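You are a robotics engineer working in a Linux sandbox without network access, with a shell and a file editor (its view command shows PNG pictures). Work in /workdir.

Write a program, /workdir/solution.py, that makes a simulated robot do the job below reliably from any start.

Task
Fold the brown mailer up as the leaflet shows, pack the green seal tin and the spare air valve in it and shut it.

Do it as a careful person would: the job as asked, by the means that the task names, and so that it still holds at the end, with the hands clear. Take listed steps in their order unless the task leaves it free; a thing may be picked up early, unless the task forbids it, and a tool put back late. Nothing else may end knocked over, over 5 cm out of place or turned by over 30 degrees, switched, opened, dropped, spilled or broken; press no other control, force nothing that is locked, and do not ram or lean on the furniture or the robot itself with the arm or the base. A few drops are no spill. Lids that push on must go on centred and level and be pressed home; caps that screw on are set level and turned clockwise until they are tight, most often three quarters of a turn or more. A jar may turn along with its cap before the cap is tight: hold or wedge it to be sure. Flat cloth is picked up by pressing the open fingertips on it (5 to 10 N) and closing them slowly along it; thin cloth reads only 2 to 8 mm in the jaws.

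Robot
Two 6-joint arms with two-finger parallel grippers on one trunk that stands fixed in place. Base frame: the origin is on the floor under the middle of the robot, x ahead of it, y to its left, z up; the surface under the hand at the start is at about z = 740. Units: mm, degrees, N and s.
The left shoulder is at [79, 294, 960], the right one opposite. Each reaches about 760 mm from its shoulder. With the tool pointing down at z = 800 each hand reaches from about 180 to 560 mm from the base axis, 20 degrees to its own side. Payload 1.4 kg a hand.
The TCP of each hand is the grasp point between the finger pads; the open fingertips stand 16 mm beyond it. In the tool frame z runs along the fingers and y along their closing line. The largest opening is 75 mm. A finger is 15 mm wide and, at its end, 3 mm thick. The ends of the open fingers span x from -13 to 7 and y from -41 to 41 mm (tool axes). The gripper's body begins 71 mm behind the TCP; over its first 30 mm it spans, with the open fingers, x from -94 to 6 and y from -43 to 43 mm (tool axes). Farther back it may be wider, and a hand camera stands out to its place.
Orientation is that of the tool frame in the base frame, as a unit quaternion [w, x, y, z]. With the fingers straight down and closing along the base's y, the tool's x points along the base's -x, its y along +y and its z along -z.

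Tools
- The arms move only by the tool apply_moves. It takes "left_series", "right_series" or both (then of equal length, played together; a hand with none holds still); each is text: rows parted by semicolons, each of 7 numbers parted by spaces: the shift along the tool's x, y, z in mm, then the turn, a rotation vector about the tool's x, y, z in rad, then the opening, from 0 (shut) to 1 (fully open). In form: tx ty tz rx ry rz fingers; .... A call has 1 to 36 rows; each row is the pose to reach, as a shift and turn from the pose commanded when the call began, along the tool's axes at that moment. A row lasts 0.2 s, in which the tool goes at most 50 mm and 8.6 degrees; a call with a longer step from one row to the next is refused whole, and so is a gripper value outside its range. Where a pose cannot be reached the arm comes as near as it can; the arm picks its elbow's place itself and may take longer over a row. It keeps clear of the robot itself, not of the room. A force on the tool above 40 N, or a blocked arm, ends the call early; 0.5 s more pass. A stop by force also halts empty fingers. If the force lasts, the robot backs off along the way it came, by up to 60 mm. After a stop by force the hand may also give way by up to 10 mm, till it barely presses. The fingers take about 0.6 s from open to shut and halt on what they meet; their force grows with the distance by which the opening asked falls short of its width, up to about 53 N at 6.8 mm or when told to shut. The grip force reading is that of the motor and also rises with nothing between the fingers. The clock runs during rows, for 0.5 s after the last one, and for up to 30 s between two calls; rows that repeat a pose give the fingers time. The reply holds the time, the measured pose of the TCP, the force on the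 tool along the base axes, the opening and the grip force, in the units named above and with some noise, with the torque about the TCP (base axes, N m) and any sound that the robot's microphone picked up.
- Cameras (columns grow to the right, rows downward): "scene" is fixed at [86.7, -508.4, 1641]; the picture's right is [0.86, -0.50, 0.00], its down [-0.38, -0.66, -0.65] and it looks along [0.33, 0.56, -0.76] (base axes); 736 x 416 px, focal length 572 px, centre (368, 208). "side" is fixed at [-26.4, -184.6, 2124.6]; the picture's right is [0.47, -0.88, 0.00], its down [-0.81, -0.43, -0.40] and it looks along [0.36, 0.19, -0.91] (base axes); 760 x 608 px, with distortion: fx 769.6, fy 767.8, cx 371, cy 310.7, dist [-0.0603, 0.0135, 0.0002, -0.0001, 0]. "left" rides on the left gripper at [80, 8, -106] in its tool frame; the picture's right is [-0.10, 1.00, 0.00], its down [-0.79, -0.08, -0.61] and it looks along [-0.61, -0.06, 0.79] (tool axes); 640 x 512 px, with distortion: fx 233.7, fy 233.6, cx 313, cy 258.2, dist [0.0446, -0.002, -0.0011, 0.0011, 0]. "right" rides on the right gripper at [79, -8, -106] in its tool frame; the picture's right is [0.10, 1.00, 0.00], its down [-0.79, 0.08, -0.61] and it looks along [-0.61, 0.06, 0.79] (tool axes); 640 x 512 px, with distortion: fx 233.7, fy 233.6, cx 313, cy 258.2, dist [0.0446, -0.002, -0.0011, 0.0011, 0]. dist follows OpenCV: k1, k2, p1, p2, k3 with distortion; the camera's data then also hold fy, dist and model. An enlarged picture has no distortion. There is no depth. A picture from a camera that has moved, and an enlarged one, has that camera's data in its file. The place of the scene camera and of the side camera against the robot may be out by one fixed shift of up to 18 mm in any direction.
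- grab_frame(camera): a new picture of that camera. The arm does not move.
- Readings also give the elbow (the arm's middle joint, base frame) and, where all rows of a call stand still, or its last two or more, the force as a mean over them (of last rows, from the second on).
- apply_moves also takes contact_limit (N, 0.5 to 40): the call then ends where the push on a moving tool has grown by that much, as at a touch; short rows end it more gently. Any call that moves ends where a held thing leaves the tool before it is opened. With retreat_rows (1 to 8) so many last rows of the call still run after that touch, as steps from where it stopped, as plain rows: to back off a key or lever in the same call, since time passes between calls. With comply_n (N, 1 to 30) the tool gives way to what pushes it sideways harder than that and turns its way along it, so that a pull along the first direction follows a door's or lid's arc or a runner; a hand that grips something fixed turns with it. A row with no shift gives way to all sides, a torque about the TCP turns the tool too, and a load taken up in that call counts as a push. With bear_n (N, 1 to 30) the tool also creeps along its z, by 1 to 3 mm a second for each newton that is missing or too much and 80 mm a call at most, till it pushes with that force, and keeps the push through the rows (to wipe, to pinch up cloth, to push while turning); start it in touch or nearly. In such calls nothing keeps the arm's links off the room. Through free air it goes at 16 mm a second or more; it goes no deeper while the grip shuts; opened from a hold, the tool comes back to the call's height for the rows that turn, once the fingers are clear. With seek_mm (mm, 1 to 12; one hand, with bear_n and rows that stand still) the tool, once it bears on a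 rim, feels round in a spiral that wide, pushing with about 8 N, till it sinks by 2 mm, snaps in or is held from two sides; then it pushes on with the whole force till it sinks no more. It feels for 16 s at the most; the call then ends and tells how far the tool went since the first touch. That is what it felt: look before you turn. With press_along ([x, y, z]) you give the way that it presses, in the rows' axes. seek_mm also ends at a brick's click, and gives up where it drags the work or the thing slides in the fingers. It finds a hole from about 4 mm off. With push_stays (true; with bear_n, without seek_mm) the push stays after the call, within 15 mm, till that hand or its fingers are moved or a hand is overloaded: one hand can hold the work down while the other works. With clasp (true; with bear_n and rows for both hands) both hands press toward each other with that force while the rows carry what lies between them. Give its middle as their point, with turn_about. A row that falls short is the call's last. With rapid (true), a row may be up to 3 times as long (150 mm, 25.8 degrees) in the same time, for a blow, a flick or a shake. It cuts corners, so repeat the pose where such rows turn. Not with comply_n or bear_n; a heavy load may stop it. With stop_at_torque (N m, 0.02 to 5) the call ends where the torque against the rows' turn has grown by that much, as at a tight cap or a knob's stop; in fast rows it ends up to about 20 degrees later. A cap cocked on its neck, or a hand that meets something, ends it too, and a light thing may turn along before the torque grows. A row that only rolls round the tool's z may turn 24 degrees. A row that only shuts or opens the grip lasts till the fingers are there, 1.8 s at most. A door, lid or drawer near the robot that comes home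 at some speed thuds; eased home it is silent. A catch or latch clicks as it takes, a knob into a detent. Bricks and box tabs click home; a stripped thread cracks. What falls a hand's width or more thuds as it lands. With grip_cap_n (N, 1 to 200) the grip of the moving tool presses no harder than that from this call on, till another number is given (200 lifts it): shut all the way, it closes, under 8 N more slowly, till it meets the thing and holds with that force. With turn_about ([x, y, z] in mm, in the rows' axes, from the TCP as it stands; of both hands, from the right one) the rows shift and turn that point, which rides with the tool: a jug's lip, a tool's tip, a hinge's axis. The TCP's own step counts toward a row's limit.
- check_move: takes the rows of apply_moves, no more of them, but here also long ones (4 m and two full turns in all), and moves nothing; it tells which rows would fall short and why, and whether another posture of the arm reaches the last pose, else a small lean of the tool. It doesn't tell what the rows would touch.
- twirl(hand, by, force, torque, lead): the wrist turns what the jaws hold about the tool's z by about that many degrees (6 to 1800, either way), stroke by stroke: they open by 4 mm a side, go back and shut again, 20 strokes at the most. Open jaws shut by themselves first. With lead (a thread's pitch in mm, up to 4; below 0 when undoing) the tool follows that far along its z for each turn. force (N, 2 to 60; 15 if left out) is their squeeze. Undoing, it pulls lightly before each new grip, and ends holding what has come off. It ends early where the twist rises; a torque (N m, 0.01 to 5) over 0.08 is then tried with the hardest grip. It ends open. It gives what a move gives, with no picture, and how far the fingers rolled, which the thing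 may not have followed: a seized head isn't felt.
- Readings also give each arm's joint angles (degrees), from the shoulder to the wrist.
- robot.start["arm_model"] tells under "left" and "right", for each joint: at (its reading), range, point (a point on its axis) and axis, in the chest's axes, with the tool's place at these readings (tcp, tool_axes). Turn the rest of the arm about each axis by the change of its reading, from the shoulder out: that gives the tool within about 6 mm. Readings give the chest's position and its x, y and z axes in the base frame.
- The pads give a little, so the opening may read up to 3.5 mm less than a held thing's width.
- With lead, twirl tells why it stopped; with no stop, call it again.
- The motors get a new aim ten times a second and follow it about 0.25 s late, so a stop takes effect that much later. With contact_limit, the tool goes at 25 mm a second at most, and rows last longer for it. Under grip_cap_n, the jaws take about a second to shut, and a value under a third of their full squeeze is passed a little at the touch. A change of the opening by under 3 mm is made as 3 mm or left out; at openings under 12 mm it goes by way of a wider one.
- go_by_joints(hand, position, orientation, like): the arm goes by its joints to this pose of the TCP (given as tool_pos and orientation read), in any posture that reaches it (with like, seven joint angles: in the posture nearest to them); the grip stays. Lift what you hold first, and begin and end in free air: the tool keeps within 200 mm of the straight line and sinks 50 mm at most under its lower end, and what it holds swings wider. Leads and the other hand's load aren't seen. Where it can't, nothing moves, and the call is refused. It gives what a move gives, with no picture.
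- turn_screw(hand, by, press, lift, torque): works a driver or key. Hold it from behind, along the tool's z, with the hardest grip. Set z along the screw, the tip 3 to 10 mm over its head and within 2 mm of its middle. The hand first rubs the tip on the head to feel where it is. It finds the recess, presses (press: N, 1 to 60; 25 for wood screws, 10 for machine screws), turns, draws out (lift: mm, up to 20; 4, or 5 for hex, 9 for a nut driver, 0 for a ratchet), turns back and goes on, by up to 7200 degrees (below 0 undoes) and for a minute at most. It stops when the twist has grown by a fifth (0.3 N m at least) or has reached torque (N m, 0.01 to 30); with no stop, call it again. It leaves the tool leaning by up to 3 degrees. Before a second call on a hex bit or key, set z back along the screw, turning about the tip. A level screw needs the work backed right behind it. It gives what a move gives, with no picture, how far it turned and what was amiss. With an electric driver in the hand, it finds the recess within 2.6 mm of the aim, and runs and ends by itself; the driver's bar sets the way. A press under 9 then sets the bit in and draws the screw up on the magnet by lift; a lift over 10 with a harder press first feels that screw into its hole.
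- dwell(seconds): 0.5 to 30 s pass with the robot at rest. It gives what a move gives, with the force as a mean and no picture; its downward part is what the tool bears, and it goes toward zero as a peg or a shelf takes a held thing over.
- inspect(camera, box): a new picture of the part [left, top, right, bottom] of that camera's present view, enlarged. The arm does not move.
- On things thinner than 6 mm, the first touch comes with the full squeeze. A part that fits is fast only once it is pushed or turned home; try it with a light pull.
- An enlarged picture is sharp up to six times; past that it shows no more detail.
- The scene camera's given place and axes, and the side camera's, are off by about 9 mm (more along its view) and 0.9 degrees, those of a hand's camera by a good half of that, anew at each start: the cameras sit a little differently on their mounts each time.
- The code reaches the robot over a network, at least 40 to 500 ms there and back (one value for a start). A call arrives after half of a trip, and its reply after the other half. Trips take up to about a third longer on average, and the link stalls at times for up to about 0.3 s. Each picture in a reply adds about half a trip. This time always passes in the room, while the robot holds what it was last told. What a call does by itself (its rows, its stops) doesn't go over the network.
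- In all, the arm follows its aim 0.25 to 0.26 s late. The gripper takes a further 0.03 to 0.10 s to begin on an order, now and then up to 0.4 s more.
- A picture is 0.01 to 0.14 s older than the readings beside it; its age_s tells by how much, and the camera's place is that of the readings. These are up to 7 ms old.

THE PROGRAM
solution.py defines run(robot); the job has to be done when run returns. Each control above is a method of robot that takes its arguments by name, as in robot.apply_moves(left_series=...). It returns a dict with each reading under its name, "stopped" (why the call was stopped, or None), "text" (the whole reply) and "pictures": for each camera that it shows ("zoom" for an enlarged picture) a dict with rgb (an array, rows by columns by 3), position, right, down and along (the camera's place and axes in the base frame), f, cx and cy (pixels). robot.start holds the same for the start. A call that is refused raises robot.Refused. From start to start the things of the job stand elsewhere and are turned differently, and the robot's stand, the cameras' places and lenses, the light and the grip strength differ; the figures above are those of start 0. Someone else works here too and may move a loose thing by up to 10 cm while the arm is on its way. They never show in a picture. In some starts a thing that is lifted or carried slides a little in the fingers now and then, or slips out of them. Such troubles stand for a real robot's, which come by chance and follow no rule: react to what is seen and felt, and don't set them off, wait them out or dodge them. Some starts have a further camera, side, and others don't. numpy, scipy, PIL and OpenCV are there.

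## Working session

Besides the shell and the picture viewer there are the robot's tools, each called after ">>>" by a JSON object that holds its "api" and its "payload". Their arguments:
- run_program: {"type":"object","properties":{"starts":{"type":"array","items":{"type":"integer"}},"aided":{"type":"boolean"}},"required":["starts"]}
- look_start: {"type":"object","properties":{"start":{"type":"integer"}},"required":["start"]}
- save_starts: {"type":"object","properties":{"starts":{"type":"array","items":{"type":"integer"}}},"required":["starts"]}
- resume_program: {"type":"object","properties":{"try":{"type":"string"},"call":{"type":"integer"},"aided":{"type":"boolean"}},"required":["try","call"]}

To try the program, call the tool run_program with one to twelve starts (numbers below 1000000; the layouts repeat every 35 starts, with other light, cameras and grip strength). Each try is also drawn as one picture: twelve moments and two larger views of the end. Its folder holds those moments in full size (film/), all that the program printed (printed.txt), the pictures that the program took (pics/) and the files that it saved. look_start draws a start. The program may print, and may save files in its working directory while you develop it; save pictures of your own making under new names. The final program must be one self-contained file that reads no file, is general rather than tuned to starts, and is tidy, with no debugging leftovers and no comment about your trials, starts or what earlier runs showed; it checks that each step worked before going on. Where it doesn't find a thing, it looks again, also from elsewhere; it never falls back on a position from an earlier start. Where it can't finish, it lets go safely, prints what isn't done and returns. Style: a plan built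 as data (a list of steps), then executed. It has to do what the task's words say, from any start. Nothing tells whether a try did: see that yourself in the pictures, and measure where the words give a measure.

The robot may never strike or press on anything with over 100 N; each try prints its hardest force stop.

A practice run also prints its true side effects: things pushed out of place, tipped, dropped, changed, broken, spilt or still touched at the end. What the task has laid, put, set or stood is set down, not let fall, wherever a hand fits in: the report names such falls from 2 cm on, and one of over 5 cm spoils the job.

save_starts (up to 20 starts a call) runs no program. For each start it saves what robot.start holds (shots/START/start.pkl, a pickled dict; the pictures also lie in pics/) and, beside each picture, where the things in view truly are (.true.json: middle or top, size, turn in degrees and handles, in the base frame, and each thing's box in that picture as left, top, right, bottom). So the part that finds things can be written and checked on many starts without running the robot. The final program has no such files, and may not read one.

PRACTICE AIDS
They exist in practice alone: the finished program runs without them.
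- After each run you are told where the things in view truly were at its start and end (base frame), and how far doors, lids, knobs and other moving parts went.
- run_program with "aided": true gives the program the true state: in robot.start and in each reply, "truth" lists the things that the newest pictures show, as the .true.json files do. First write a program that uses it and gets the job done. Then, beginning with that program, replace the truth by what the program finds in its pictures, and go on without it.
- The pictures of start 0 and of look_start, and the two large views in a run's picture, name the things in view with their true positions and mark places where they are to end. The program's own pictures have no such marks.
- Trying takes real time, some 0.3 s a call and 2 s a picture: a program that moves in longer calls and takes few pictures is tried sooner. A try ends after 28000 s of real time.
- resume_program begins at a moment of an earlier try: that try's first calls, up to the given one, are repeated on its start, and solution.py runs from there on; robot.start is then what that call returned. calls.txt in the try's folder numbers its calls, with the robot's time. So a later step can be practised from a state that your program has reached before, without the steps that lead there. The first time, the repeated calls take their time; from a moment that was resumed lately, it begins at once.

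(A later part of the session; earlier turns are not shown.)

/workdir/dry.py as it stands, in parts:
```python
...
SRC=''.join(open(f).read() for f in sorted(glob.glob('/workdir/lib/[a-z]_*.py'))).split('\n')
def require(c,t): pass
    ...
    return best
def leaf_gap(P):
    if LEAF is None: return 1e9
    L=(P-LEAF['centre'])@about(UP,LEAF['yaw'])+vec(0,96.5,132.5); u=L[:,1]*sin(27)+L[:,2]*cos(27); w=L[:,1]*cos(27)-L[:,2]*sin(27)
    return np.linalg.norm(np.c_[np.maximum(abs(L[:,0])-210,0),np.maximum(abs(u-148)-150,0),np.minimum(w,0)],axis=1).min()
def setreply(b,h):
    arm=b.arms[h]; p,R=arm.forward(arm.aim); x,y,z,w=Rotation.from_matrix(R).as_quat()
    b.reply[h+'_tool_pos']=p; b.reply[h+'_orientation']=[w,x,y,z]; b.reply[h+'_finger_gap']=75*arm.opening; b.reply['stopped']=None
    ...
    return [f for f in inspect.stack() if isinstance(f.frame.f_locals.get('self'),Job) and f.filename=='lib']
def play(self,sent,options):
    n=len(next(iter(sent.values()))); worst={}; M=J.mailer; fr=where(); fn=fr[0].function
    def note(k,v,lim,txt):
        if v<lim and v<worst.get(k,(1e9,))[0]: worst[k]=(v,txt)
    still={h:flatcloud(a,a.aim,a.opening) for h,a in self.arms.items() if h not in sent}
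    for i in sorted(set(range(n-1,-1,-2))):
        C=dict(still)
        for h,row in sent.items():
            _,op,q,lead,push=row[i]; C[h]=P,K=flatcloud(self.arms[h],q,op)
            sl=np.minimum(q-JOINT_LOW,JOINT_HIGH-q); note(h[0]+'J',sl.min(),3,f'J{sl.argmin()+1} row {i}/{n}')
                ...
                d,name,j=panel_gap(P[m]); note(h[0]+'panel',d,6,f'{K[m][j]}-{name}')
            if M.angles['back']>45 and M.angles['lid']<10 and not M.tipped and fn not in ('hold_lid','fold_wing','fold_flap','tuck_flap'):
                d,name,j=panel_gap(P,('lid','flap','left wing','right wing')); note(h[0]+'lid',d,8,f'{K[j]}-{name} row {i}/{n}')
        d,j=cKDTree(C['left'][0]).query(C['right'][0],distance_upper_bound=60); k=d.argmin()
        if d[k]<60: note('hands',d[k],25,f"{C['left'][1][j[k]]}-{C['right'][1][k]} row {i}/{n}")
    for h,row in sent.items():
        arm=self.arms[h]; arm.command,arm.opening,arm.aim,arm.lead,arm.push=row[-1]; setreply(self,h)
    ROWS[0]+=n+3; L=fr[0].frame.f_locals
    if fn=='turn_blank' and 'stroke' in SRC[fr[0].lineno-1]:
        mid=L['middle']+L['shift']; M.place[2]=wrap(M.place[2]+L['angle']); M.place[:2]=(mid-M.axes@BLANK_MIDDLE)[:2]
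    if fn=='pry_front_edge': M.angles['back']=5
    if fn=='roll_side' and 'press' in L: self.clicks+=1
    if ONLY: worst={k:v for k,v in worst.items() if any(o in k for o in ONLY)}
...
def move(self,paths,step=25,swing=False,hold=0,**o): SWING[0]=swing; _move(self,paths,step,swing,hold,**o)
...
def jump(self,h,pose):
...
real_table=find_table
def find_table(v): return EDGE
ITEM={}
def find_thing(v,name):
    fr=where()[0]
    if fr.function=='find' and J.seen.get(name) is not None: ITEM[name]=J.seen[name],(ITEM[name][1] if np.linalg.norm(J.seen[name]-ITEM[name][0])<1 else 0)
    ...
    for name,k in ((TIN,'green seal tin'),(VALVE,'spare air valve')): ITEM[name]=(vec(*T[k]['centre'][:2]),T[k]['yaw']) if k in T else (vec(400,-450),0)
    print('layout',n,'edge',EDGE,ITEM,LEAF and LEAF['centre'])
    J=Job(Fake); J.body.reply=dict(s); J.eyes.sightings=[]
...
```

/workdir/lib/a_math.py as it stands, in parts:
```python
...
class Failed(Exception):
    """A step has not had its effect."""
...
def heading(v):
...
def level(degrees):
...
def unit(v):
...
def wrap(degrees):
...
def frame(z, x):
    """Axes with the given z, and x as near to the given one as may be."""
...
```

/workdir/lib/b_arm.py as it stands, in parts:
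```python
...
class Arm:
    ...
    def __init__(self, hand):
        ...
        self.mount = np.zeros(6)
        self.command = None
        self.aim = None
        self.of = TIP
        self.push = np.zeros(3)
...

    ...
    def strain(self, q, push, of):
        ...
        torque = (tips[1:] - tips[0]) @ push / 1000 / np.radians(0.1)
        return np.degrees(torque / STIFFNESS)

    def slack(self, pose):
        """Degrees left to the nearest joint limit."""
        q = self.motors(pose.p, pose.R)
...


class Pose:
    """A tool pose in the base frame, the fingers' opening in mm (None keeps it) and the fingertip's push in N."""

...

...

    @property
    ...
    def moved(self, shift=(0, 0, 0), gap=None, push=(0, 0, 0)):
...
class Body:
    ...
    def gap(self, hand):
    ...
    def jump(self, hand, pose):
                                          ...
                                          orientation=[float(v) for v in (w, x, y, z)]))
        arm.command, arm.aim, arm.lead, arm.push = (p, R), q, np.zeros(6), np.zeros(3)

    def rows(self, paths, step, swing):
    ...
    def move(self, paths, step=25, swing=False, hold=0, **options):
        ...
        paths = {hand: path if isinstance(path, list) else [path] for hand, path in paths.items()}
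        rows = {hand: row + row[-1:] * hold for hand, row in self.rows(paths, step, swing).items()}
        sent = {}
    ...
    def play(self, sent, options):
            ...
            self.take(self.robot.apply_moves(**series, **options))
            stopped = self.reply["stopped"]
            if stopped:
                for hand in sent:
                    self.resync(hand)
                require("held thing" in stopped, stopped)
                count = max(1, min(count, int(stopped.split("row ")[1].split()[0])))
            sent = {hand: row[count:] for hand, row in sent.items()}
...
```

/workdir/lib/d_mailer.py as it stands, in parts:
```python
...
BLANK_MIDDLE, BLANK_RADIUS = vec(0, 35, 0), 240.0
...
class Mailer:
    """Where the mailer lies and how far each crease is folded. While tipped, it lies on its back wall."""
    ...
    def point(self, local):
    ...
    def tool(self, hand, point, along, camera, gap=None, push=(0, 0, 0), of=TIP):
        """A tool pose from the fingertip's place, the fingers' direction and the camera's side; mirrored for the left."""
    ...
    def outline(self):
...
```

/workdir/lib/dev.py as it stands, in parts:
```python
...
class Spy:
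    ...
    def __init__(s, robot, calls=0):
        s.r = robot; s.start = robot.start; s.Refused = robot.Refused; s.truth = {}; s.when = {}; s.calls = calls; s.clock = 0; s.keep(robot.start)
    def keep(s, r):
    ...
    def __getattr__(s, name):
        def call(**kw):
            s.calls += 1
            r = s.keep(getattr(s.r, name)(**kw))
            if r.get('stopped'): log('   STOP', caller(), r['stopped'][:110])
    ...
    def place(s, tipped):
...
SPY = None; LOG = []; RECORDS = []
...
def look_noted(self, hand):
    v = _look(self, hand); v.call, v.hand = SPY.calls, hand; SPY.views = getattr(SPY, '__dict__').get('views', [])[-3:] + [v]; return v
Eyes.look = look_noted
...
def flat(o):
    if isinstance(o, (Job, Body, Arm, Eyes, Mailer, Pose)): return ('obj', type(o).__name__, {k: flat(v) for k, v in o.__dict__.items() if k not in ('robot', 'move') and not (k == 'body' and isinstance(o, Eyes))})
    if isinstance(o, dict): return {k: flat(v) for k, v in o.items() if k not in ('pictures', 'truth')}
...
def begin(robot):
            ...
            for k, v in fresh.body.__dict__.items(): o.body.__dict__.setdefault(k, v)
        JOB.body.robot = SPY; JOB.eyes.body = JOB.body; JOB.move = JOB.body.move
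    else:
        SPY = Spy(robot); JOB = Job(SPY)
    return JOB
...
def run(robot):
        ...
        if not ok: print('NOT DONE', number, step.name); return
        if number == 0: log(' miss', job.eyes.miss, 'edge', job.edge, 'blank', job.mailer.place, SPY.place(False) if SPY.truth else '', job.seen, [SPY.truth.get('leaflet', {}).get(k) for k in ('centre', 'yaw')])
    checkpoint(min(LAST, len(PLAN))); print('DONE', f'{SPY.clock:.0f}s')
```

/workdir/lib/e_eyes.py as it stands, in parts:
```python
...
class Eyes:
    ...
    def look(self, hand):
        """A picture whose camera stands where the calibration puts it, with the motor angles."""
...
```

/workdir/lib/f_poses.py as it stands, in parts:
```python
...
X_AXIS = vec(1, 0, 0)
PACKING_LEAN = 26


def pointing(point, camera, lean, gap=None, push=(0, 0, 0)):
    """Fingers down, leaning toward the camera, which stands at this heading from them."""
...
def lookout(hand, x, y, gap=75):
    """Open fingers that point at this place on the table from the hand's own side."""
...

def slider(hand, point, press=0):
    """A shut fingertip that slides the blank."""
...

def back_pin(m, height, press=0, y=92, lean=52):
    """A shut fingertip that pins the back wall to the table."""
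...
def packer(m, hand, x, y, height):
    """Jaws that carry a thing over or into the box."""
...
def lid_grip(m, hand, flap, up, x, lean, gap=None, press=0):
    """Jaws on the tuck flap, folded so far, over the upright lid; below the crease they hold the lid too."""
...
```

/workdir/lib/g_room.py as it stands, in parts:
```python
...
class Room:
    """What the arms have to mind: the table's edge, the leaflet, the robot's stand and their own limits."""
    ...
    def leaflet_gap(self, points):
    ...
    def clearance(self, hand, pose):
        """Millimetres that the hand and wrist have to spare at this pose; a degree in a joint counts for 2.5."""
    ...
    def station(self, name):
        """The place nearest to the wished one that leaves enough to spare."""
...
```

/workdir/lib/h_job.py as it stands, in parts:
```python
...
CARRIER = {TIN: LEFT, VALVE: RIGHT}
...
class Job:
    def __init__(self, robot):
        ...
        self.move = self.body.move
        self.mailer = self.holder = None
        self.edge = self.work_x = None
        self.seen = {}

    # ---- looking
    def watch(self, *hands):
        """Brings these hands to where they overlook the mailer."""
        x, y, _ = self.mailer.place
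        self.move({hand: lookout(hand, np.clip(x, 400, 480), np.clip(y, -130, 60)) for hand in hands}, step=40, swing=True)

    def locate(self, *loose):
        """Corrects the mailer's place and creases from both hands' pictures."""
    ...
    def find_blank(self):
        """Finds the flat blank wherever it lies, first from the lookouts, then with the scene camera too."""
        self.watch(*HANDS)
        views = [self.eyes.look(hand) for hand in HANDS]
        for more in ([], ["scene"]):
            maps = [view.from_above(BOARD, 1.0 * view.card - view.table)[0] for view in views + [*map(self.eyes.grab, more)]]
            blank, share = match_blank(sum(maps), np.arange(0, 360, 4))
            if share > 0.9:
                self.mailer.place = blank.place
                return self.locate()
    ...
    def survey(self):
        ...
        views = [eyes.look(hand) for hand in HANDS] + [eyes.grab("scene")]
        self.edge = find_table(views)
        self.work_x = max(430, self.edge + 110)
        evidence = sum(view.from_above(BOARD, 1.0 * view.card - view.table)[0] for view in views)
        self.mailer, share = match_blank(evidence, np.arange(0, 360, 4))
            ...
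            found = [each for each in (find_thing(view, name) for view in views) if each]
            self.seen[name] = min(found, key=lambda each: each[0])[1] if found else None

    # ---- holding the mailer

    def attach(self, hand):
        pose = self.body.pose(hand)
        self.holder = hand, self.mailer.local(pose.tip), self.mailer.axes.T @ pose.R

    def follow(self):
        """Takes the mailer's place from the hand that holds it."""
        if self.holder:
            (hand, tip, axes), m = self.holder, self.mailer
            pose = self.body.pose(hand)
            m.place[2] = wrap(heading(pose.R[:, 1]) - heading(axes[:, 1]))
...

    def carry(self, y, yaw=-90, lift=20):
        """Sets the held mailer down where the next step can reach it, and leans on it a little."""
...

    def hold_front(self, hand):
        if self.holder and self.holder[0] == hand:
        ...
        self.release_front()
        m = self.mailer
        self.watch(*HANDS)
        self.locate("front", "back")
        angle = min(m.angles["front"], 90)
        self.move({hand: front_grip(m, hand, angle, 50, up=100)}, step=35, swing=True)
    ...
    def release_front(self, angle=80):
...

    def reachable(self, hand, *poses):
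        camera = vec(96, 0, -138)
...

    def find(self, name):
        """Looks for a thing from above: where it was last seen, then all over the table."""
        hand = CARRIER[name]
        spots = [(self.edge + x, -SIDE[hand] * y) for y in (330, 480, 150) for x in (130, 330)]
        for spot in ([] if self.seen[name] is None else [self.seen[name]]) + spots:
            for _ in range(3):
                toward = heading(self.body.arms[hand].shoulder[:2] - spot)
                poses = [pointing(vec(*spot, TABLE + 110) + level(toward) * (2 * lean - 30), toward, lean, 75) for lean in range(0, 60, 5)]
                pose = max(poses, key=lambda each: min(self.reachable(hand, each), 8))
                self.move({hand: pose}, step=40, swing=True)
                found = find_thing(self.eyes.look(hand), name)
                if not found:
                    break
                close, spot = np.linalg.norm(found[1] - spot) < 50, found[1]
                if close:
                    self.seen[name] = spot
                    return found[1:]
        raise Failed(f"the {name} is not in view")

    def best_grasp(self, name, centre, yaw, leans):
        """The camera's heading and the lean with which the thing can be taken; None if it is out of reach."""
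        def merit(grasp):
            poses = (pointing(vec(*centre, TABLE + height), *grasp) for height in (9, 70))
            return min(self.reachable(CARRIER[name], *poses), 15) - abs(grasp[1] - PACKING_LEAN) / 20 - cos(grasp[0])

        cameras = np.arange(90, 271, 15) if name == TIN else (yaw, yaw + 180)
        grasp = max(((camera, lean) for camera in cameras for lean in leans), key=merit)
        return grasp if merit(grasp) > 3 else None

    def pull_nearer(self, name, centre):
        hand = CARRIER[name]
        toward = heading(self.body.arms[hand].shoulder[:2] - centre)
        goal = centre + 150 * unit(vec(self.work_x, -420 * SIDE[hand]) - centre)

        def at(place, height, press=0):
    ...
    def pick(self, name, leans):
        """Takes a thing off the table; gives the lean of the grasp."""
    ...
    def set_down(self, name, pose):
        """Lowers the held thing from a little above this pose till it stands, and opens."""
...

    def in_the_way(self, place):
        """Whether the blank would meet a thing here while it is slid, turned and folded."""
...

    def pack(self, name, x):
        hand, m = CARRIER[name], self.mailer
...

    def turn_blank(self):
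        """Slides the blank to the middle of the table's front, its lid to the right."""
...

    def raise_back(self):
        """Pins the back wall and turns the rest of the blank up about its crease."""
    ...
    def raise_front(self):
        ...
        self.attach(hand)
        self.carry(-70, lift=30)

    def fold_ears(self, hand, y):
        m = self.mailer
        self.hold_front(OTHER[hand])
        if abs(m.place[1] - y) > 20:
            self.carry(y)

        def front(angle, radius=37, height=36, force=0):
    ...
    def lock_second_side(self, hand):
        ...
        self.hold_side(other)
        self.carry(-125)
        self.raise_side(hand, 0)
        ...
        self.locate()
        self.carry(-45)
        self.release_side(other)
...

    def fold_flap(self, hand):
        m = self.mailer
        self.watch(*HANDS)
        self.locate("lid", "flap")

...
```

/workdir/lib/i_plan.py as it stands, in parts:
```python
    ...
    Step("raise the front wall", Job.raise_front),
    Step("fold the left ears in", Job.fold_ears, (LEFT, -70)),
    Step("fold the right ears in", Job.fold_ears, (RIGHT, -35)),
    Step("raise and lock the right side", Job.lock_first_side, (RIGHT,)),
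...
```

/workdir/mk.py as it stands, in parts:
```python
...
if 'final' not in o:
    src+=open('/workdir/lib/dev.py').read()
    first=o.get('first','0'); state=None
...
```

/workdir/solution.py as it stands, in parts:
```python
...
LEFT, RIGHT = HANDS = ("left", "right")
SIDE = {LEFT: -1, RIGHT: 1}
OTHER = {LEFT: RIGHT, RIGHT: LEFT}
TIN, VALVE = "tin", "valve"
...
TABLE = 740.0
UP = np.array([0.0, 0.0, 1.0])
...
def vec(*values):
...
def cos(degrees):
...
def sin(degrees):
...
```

```bash
cd /workdir; python3 - <<'E'
s=open('lib/h_job.py').read()
def rep(a,b,cnt=1):
    global s
    assert s.count(a)>=1,a
    s=s.replace(a,b)
def between(a,b,new):
    global s
    i=s.index(a); j=s.index(b,i); s=s[:i]+new+s[j:]
rep("PACKING_LEAN = 26\n","")
rep("""        self.mailer = self.holder = None
        self.edge = self.work_x = None
        self.seen = {}
""","""        self.mailer = self.holder = self.room = None
        self.stations, self.seen = {}, {}
        self.floor = 0.0
""")
rep("lookout(hand, np.clip(x, 400, 480), np.clip(y, -130, 60))","lookout(hand, np.clip(x, 400, 460), np.clip(y, -240, 60))")
rep("""        self.edge = find_table(views)
        self.work_x = max(430, self.edge + 110)
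""","""        edge = find_table(views)
""")
rep("""            self.seen[name] = min(found, key=lambda each: each[0])[1] if found else None
""","""            self.seen[name] = min(found, key=lambda each: each[0])[1] if found else None
        self.plan_stations(edge)

    def plan_stations(self, edge):
        for y, height in ((240, 170), (330, 210)):
            self.move({LEFT: pointing(vec(365, y, TABLE + height), 180, 28, 75)}, step=40, swing=True)
            leaflet = find_leaflet(self.eyes.look(LEFT), edge)
            if leaflet:
                self.room = Room(self.body.arms, edge, *leaflet)
                self.stations = {name: self.room.station(name) for name in STATIONS}
                return
        raise Failed("the leaflet is not in view")
""")
between("    def carry(","    def hold_front(",'''    def stands_at(self, station):
        off = self.mailer.place - self.stations[station]
        return np.linalg.norm(off[:2]) < 20 and abs(wrap(off[2])) < 5

    def carry(self, station, lift=20):
        """Sets the held mailer down where the next step can reach it, and leans on it a little."""
        self.follow()
        (hand, tip, axes), start = self.holder, self.mailer.place
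        way = self.stations[station] - start
        way[2] = wrap(way[2])

        def at(part, height, press=0):
            m = Mailer(start + part * way)
            return Pose(m.point(tip) + height * UP, m.axes @ axes, push=(0, 0, -press))

        self.move({hand: [at(part, lift) for part in (0, 0.25, 0.5, 0.75, 1)] + [at(1, 7), at(1, 0, 9)]}, step=20)
        require(self.body.gap(hand) > 1, "the mailer has slipped")
        self.follow()
        self.watch(OTHER[hand])
        self.locate()

    def bring(self, station):
        """Moves the box by its front wall, unless it stands well where it is."""
        self.watch(*HANDS)
        self.locate()
        if not self.stands_at(station) and self.room.spare(station, self.mailer.place).min() < 25:
            self.hold_front(RIGHT)
            self.carry(station, 10)
            self.release_front(88)
            self.watch(RIGHT)
            self.locate()

''')
between("    def reachable(","    def find(","")
between("    def find(","    def pull_nearer(",'''    def find(self, name):
        """Looks for a thing from above: where it was last seen, then all over its side of the table."""
        hand = CARRIER[name]
        spots = [(self.room.edge + x, -SIDE[hand] * y) for y in (330, 480, 150) for x in (130, 300)]
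        for spot in ([] if self.seen[name] is None else [self.seen[name]]) + spots:
            for _ in range(3):
                toward = heading(self.body.arms[hand].shoulder[:2] - spot)
                poses = [pointing(vec(*spot, TABLE + 110) + level(toward) * (2 * lean - 30), toward, lean, 75)
                         for lean in (5, 10, 0, 15, -5, -10, *range(20, 75, 5))]
                pose = max(poses, key=lambda each: min(self.room.clearance(hand, each), 30))
                self.move({hand: pose}, step=40, swing=True)
                found = find_thing(self.eyes.look(hand), name)
                if not found:
                    break
                close, spot = np.linalg.norm(found[1] - spot) < 50, found[1]
                if close:
                    self.seen[name] = spot
                    return found[1:]
        raise Failed(f"the {name} is not in view")

    def best_grasp(self, name, centre, yaw, leans):
        """The camera's heading and the lean with which the thing can be taken; None if it is out of reach."""
        def spare(grasp):
            return min(self.room.clearance(CARRIER[name], pointing(vec(*centre, TABLE + height), *grasp)) for height in (9, 70))

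        cameras = np.arange(90, 271, 15) if name == TIN else (yaw, yaw + 180)
        grasp = max(((camera, lean) for camera in cameras for lean in leans),
                    key=lambda each: min(spare(each), 35) - abs(each[1] - PACKING_LEAN) / 10 - 2 * cos(each[0]))
        return grasp if spare(grasp) > 12 else None

''')
rep("""        toward = heading(self.body.arms[hand].shoulder[:2] - centre)
        goal = centre + 150 * unit(vec(self.work_x, -420 * SIDE[hand]) - centre)
""","""        way = self.body.arms[hand].shoulder[:2] - centre
        require(np.linalg.norm(way) > 450, f"the {name} is out of reach")
        toward, goal = heading(way), centre + 150 * unit(self.parking(name) - centre)
""")
between("    def in_the_way(","    def pack(",'''    def lane(self):
        """The limits to the right and left of what the mailer and the low hands sweep over."""
        y = {name: place[1] for name, place in self.stations.items()}
        return (min(y["left ears"] - 270, y["right side"] - 380, y["blank"] - 340, self.pivot()[1] - BLANK_RADIUS - 50),
                max(y["right side"] + 270, y["left side"] + 370))

    def in_the_way(self, place):
        """Whether the mailer would meet a thing here while it is slid, turned and folded."""
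        m, (right, left) = self.mailer, self.lane()
        rim, way = m.outline()[0][:, :2], (self.pivot() - m.point(BLANK_MIDDLE))[:2]
        return right < place[1] < left or min(np.linalg.norm(rim + part * way - place, axis=1).min() for part in np.linspace(0, 1, 8)) < 50

    def parking(self, name):
        """A free place beside the lane from which the thing can be packed."""
        hand = CARRIER[name]
        spots = [vec(max(self.room.edge + 70, x), self.lane()[hand == LEFT] - SIDE[hand] * y) for y in range(25, 200, 25) for x in (390, 350)]
        return max(spots, key=lambda spot: min(self.room.clearance(hand, pointing(vec(*spot, TABLE + 60), 180, PACKING_LEAN)), 30)
                   - 100 * self.in_the_way(spot + (0, 15 * SIDE[hand])))

    def clear(self, name):
        """Puts a thing aside, unless it lies out of the way and within reach."""
        hand = CARRIER[name]
        centre, yaw = self.find(name)
        if self.in_the_way(centre) or self.best_grasp(name, centre, yaw, [PACKING_LEAN]) is None:
            spot = self.parking(name)
            lean = self.pick(name, range(-14, 50, 10))
            pose = pointing(vec(*spot, TABLE + 8) + 6 * level(180), 180, lean)
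            self.move({hand: pose.moved(32 * UP)}, step=20)
            self.set_down(name, pose)
            self.move({hand: pose.moved(70 * UP)}, step=20)
            self.seen[name] = spot
            require(not self.in_the_way(self.find(name)[0]), f"the {name} is still in the way")
        self.watch(hand)

''')
rep("""        self.watch(*HANDS)
        self.locate()
        self.pick(name, [PACKING_LEAN])

        def at(y, height):
            return m.tool(hand, (x, y, height), (0, sin(PACKING_LEAN), -cos(PACKING_LEAN)), (0, -1, 0))
""","""        self.bring("wings")
        self.pick(name, [PACKING_LEAN])

        def at(y, height):
            return packer(m, hand, x, y, height)
""")
between("    def turn_blank(","    def raise_back(",'''    def pivot(self):
        """Where the blank's middle can lie while it turns clear of the leaflet."""
        middle = Mailer(self.stations["blank"]).point(BLANK_MIDDLE)
        while self.room.leaflet_gap(middle[None])[0] < BLANK_RADIUS + 15:
            middle[1] -= 10
        return middle

    def slider(self, hand, start, end):
        """The most upright fingers that reach both ends of a stroke; None if none do."""
        toward = heading(self.body.arms[hand].shoulder - (start + end) / 2)
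        for lean in (0, 4, 8, 12, 16):
            axes = frame(-level(toward) * sin(lean) - UP * cos(lean), level(180 + 10 * SIDE[hand]))
            if all(self.room.clearance(hand, Pose(point + height * UP, axes)) > 10 for point in (start, end) for height in (0, 30)):
                return axes

    def stroke_blank(self, shift, angle):
        """Presses both fingertips on the blank and slides it; where only one reaches, that one draws it along."""
        middle, parts = self.mailer.point(BLANK_MIDDLE), np.linspace(0, 1, 9)
        tracks = {hand: [middle + part * shift + 95 * level((part - 0.5) * angle - 90 * SIDE[hand]) for part in parts] for hand in HANDS}
        axes = {hand: self.slider(hand, track[0], track[-1]) for hand, track in tracks.items()}
        if any(each is None for each in axes.values()):
            track = [middle + 80 * unit(shift) + part * shift for part in parts]
            hand = LEFT if track[4][1] > 0 else RIGHT
            tracks, axes = {hand: track}, {hand: self.slider(hand, track[0], track[-1])}
            require(axes[hand] is not None, "the blank is out of reach")

        def at(hand, point, height, push=(0, 0, 0)):
            return Pose(point + height * UP, axes[hand], 0, push=push)

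        self.move({hand: at(hand, track[0], 30) for hand, track in tracks.items()}, step=35, swing=True)
        self.move({hand: [at(hand, track[0], 12), at(hand, track[0], 4, -8 * UP)]
                   + [at(hand, b, 4, 6 * unit(b - a) - 8 * UP) for a, b in zip(track, track[1:])] + [at(hand, track[-1], 4, -4 * UP)]
                   for hand, track in tracks.items()}, step=7)
        self.move({hand: at(hand, track[-1], 35) for hand, track in tracks.items()}, step=15)

    def turn_blank(self):
        """Slides and turns the blank till it lies before the robot with its lid to the right."""
        m, goal = self.mailer, Mailer(self.stations["blank"])
        for _ in range(14):
            self.find_blank()
            rest = wrap(goal.place[2] - m.place[2])
            shift = (self.pivot() if abs(rest) > 25 else goal.point(BLANK_MIDDLE)) - m.point(BLANK_MIDDLE)
            if np.linalg.norm(shift) < 20 and abs(rest) < 6:
                return
            if shift[1] < -60:
                shift[0] = min(shift[0], 0)
            distance = np.linalg.norm(shift)
            self.stroke_blank(shift * min(1.1, 130 / distance), np.clip(1.15 * rest, -66, 66) if distance < 60 else 0)
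        raise Failed("the blank does not follow the fingers")

''')
rep("        self.carry(-70, lift=30)\n",'        self.carry("left ears", 30)\n')
rep("def fold_ears(self, hand, y):","def fold_ears(self, hand, station):")
rep("""        if abs(m.place[1] - y) > 20:
            self.carry(y)
""","""        if not self.stands_at(station):
            self.carry(station)
""")
rep("self.carry(-125)",'self.carry("left side")')
rep("self.carry(-45)",'self.carry("wings")')
rep('''    def fold_flap(self, hand):
        m = self.mailer
        self.watch(*HANDS)
''','''    def fold_flap(self, hand):
        m = self.mailer
        self.bring("flap")
''')
rep('''        m = self.mailer
        self.watch(*HANDS)
        self.locate("lid")
        self.move({hand: lid_grip(m, hand, 0, 50''','''        m = self.mailer
        self.bring("wings")
        self.locate("lid")
        self.move({hand: lid_grip(m, hand, 0, 50''')
open('lib/h_job.py','w').write(s)
s=open('lib/i_plan.py').read()
rep("(LEFT, -70)",'(LEFT, "left ears")'); rep("(RIGHT, -35)",'(RIGHT, "right side")')
open('lib/i_plan.py','w').write(s)
s=open('lib/f_poses.py').read()
between("def slider(","def back_pin(","")
open('lib/f_poses.py','w').write(s)
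s=open('lib/b_arm.py').read()
rep("        self.command = None\n","        self.command = None\n        self.adrift = False\n")
between("    def slack(","class Pose:","\n")
s=s.replace("STIFFNESS)\n\n\nclass","STIFFNESS)\n\n\nclass")
rep("        arm.command, arm.aim, arm.lead, arm.push = (p, R), q, np.zeros(6), np.zeros(3)\n","        arm.command, arm.aim, arm.lead, arm.push, arm.adrift = (p, R), q, np.zeros(6), np.zeros(3), False\n")
rep("""        rows = {hand: row + row[-1:]""","""        for hand in paths:
            if swing and self.arms[hand].adrift:
                self.jump(hand, self.pose(hand))
        rows = {hand: row + row[-1:]""")
rep("""            stopped = self.reply["stopped"]
""","""            for hand in sent:
                self.arms[hand].adrift |= hand + " hand out of reach" in self.reply["text"]
            stopped = self.reply["stopped"]
""")
open('lib/b_arm.py','w').write(s)
s=open('lib/dev.py').read()
rep("v.call, v.hand = SPY.calls, hand; SPY.views = getattr(SPY, '__dict__').get('views', [])[-3:] + [v]; return v","v.call, v.hand = SPY.grabs, hand; return v")
rep("s.calls = calls; s.clock = 0;","s.calls = calls; s.grabs = 0; s.clock = 0;")
rep("            s.calls += 1\n","            s.calls += 1; s.grabs += name == 'grab_frame'\n")
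rep("(Job, Body, Arm, Eyes, Mailer, Pose)): return ('obj', type(o).__name__, {k: flat(v) for k, v in o.__dict__.items() if k not in ('robot', 'move') and","(Job, Body, Arm, Eyes, Mailer, Pose, Room)): return ('obj', type(o).__name__, {k: flat(v) for k, v in o.__dict__.items() if k not in ('robot', 'move') and not (k == 'arms' and isinstance(o, Room)) and")
rep("JOB.move = JOB.body.move\n","JOB.move = JOB.body.move\n        if JOB.room: JOB.room.arms = JOB.body.arms; JOB.stations = {n: JOB.room.station(n) for n in STATIONS}\n")
rep("'edge', job.edge,","'room', job.room.edge, job.room.corner, heading(job.room.leaflet_axes[:, 1]) - 90, [p.round().astype(int).tolist() for p in job.stations.values()],")
open('lib/dev.py','w').write(s)
s=open('dry.py').read()
rep("    if fn=='turn_blank' and 'stroke' in SRC[fr[0].lineno-1]:\n        mid=L['middle']+L['shift']; M.place[2]=wrap(M.place[2]+L['angle'])","    if fn=='stroke_blank' and '35) for' in SRC[fr[0].lineno-1] and not SWING[0]:\n        mid=L['middle']+.9*L['shift']; M.place[2]=wrap(M.place[2]+.85*L['angle']*(len(sent)==2))")
rep("def find_table(v): return EDGE","""def find_table(v): return EDGE
ROOMS=pickle.load(open('/workdir/rooms.pkl','rb'))
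for n,v in {2:(500,126,5),8:(435,130,-9),11:(489,229,15),18:(538,102,-1),12:(557,233,3),20:(473,226,9),21:(552,233,6),34:(491,192,0),0:(602,177,14),22:(660,330,0),23:(504,220,-6),29:(620,130,0),32:(680,240,0),25:(660,268,-3),26:(620,130,15),4:(480,230,0)}.items(): ROOMS[n]=(0,vec(*v[:2],TABLE),v[2])
def find_leaflet(v,e): return ROOMS[n][1:]""")
between("def leaf_gap(P):","def setreply","def leaf_gap(P): return Room(None,0,*ROOMS[n][1:]).leaflet_gap(P).min()\n")
rep("def play(self,sent,options):\n    n=len","def play(self,sent,options):\n    n=len")
rep("LEAF and LEAF['centre'])","ROOMS[n][1:])")
open('dry.py','w').write(s)
E
sed -n '/def strain/,/class Pose/p' lib/b_arm.py | tail -6; python3 dry.py 0 99 8 > /tmp/a & ONLY="leaf J hands trunk swing" python3 dry.py 0 99 10 22 > /tmp/b; wait; grep -v "lid -\?[0-8] \|panel" /tmp/a; cat /tmp/b
```

```text
        tips = np.array([p + R @ of for p, R in map(self.forward, [q, *(q + 0.1 * np.eye(6))])])
        torque = (tips[1:] - tips[0]) @ push / 1000 / np.radians(0.1)
        return np.degrees(torque / STIFFNESS)


class Pose:
layout 8 edge 150.0 {'tin': (array([231., 227.]), -59.0), 'valve': (array([ 278., -334.]), -161.0)} (array([435., 130., 740.]), -9)
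   0 survey:1008 lleaf 20 
   0 survey:1008 lleaf 22 
   0 survey:1008 lswing 0 finger-left inner row 7/14; lleaf 24 
   0 survey:1008 rswing 8 finger-right front ear row 7/14
   2 pick:1200<clear:1250 ltrunk 13 
   2 pick:1205<clear:1250 ltrunk 13 
   2 pick:1207<clear:1250 ltrunk 13 
   2 set_down:1222<clear:1253 lleaf 12 
   2 set_down:1223<clear:1253 lleaf 12 
   4 raise_back:1335 rtable 10 carriage
   4 raise_back:1336 rtable 10 carriage
   4 pry_front_edge:1365<raise_back:1340 ltipz -5 
   4 raise_back:1351 hands 22 finger-finger row 8/9
   5 raise_front:1399 hands 24 carriage-j5 row 9/12
   5 carry:1063<raise_front:1407 hands 24 carriage-j5 row 0/21
   6 fold_ears:1434 hands 23 finger-carriage row 34/35
   8 watch:968<lock_first_side:1498 ltrunk 11 
   9 raise_side:1449<lock_second_side:1505 lleaf 23 
   9 raise_side:1451<lock_second_side:1505 lleaf 24 
   9 carry:1063<lock_second_side:1510 hands 13 carriage-j5 row 12/15
   11 pack:1267 ltrunk -2 
   11 pack:1268 ltrunk 0 
   14 hold_front:1088<bring:1074 rswing 10 carriage-right wing row 6/7
   15 tuck_flap:1575 rswing 10 finger-flap row 7/12
   time 590
layout 10 edge 345.0 {'tin': (array([496., 315.]), -101.0), 'valve': (array([ 716., -259.]), -33.0)} (array([684., 220., 740.]), 3)
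   0 survey:1008 lswing 4 finger-lid row 7/14
   0 survey:1008 rswing 1 finger-left back ear row 7/14
   4 raise_back:1351 hands 22 finger-finger row 8/9
   6 fold_ears:1434 hands 23 finger-carriage row 34/35
   8 lock_first_side:1487 lswing 7 carriage-left wing row 22/29
   14 hold_front:1088<bring:1074 rswing 10 carriage-right wing row 5/6
   14 watch:968<bring:1077 rswing 3 finger-right wing row 1/6
   15 tuck_flap:1575 rswing 10 finger-flap row 7/12
   time 571
layout 22 edge 294.0 {'tin': (array([543., 441.]), 146.0), 'valve': (array([ 455., -147.]), 176.0)} (array([660., 330., 740.]), 0)
   4 raise_back:1351 hands 22 finger-finger row 8/9
   6 fold_ears:1434 hands 23 finger-carriage row 34/35
   8 lock_first_side:1487 lswing 7 carriage-left wing row 22/29
   14 hold_front:1088<bring:1074 rswing 10 carriage-right wing row 5/6
   14 watch:968<bring:1077 rswing 3 finger-right wing row 1/6
   15 tuck_flap:1575 rswing 10 finger-flap row 7/12
   time 615
```

```bash
cd /workdir && ls && wc -l lib/*.py && cat mk.py
```

```text
L.py
calib.py
clear.py
col.py
dry.py
env.py
feas.py
fingerfit.py
fingerfit2.py
fit2.py
geo.py
lib
mk.py
old
pics
plan.py
rect.py
rooms.pkl
runs
sh.py
sheet.py
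shots
solution.py
src
start0
summ.py
t1.py
t2.py
t3.py
t4.py
top.py
v
x
   88 lib/a_math.py
  248 lib/b_arm.py
  160 lib/c_view.py
  175 lib/d_mailer.py
  117 lib/dev.py
   68 lib/e_eyes.py
  119 lib/f_poses.py
   87 lib/g_room.py
  665 lib/h_job.py
   52 lib/i_plan.py
 1779 total
# usage: mk.py [final] [first=N last=N crutch=N ck=RUNNO extra=file]
import sys,base64,glob,pickle
o=dict(a.split('=') if '=' in a else (a,1) for a in sys.argv[1:])
src=''.join(open(f).read() for f in sorted(glob.glob('/workdir/lib/[a-z]_*.py')))
if 'final' not in o:
    src+=open('/workdir/lib/dev.py').read()
    first=o.get('first','0'); state=None
    if 'ck' in o:
        f=glob.glob(f"/workdir/runs/{o['ck']}*/ck_{o.get('name',first)}.pkl")[0]; raw=open(f,'rb').read(); state=base64.b64encode(raw); print('resume',f.split('/')[-2],'call',pickle.loads(raw)[0])
    src+=f"FIRST,LAST,CRUTCH={first},{o.get('last',99)},{o.get('crutch',0)}\nSTATE={state!r}\n"
    if 'extra' in o: src+=open(o['extra']).read()
open('/workdir/solution.py','w').write(src); compile(src,'solution.py','exec')
```

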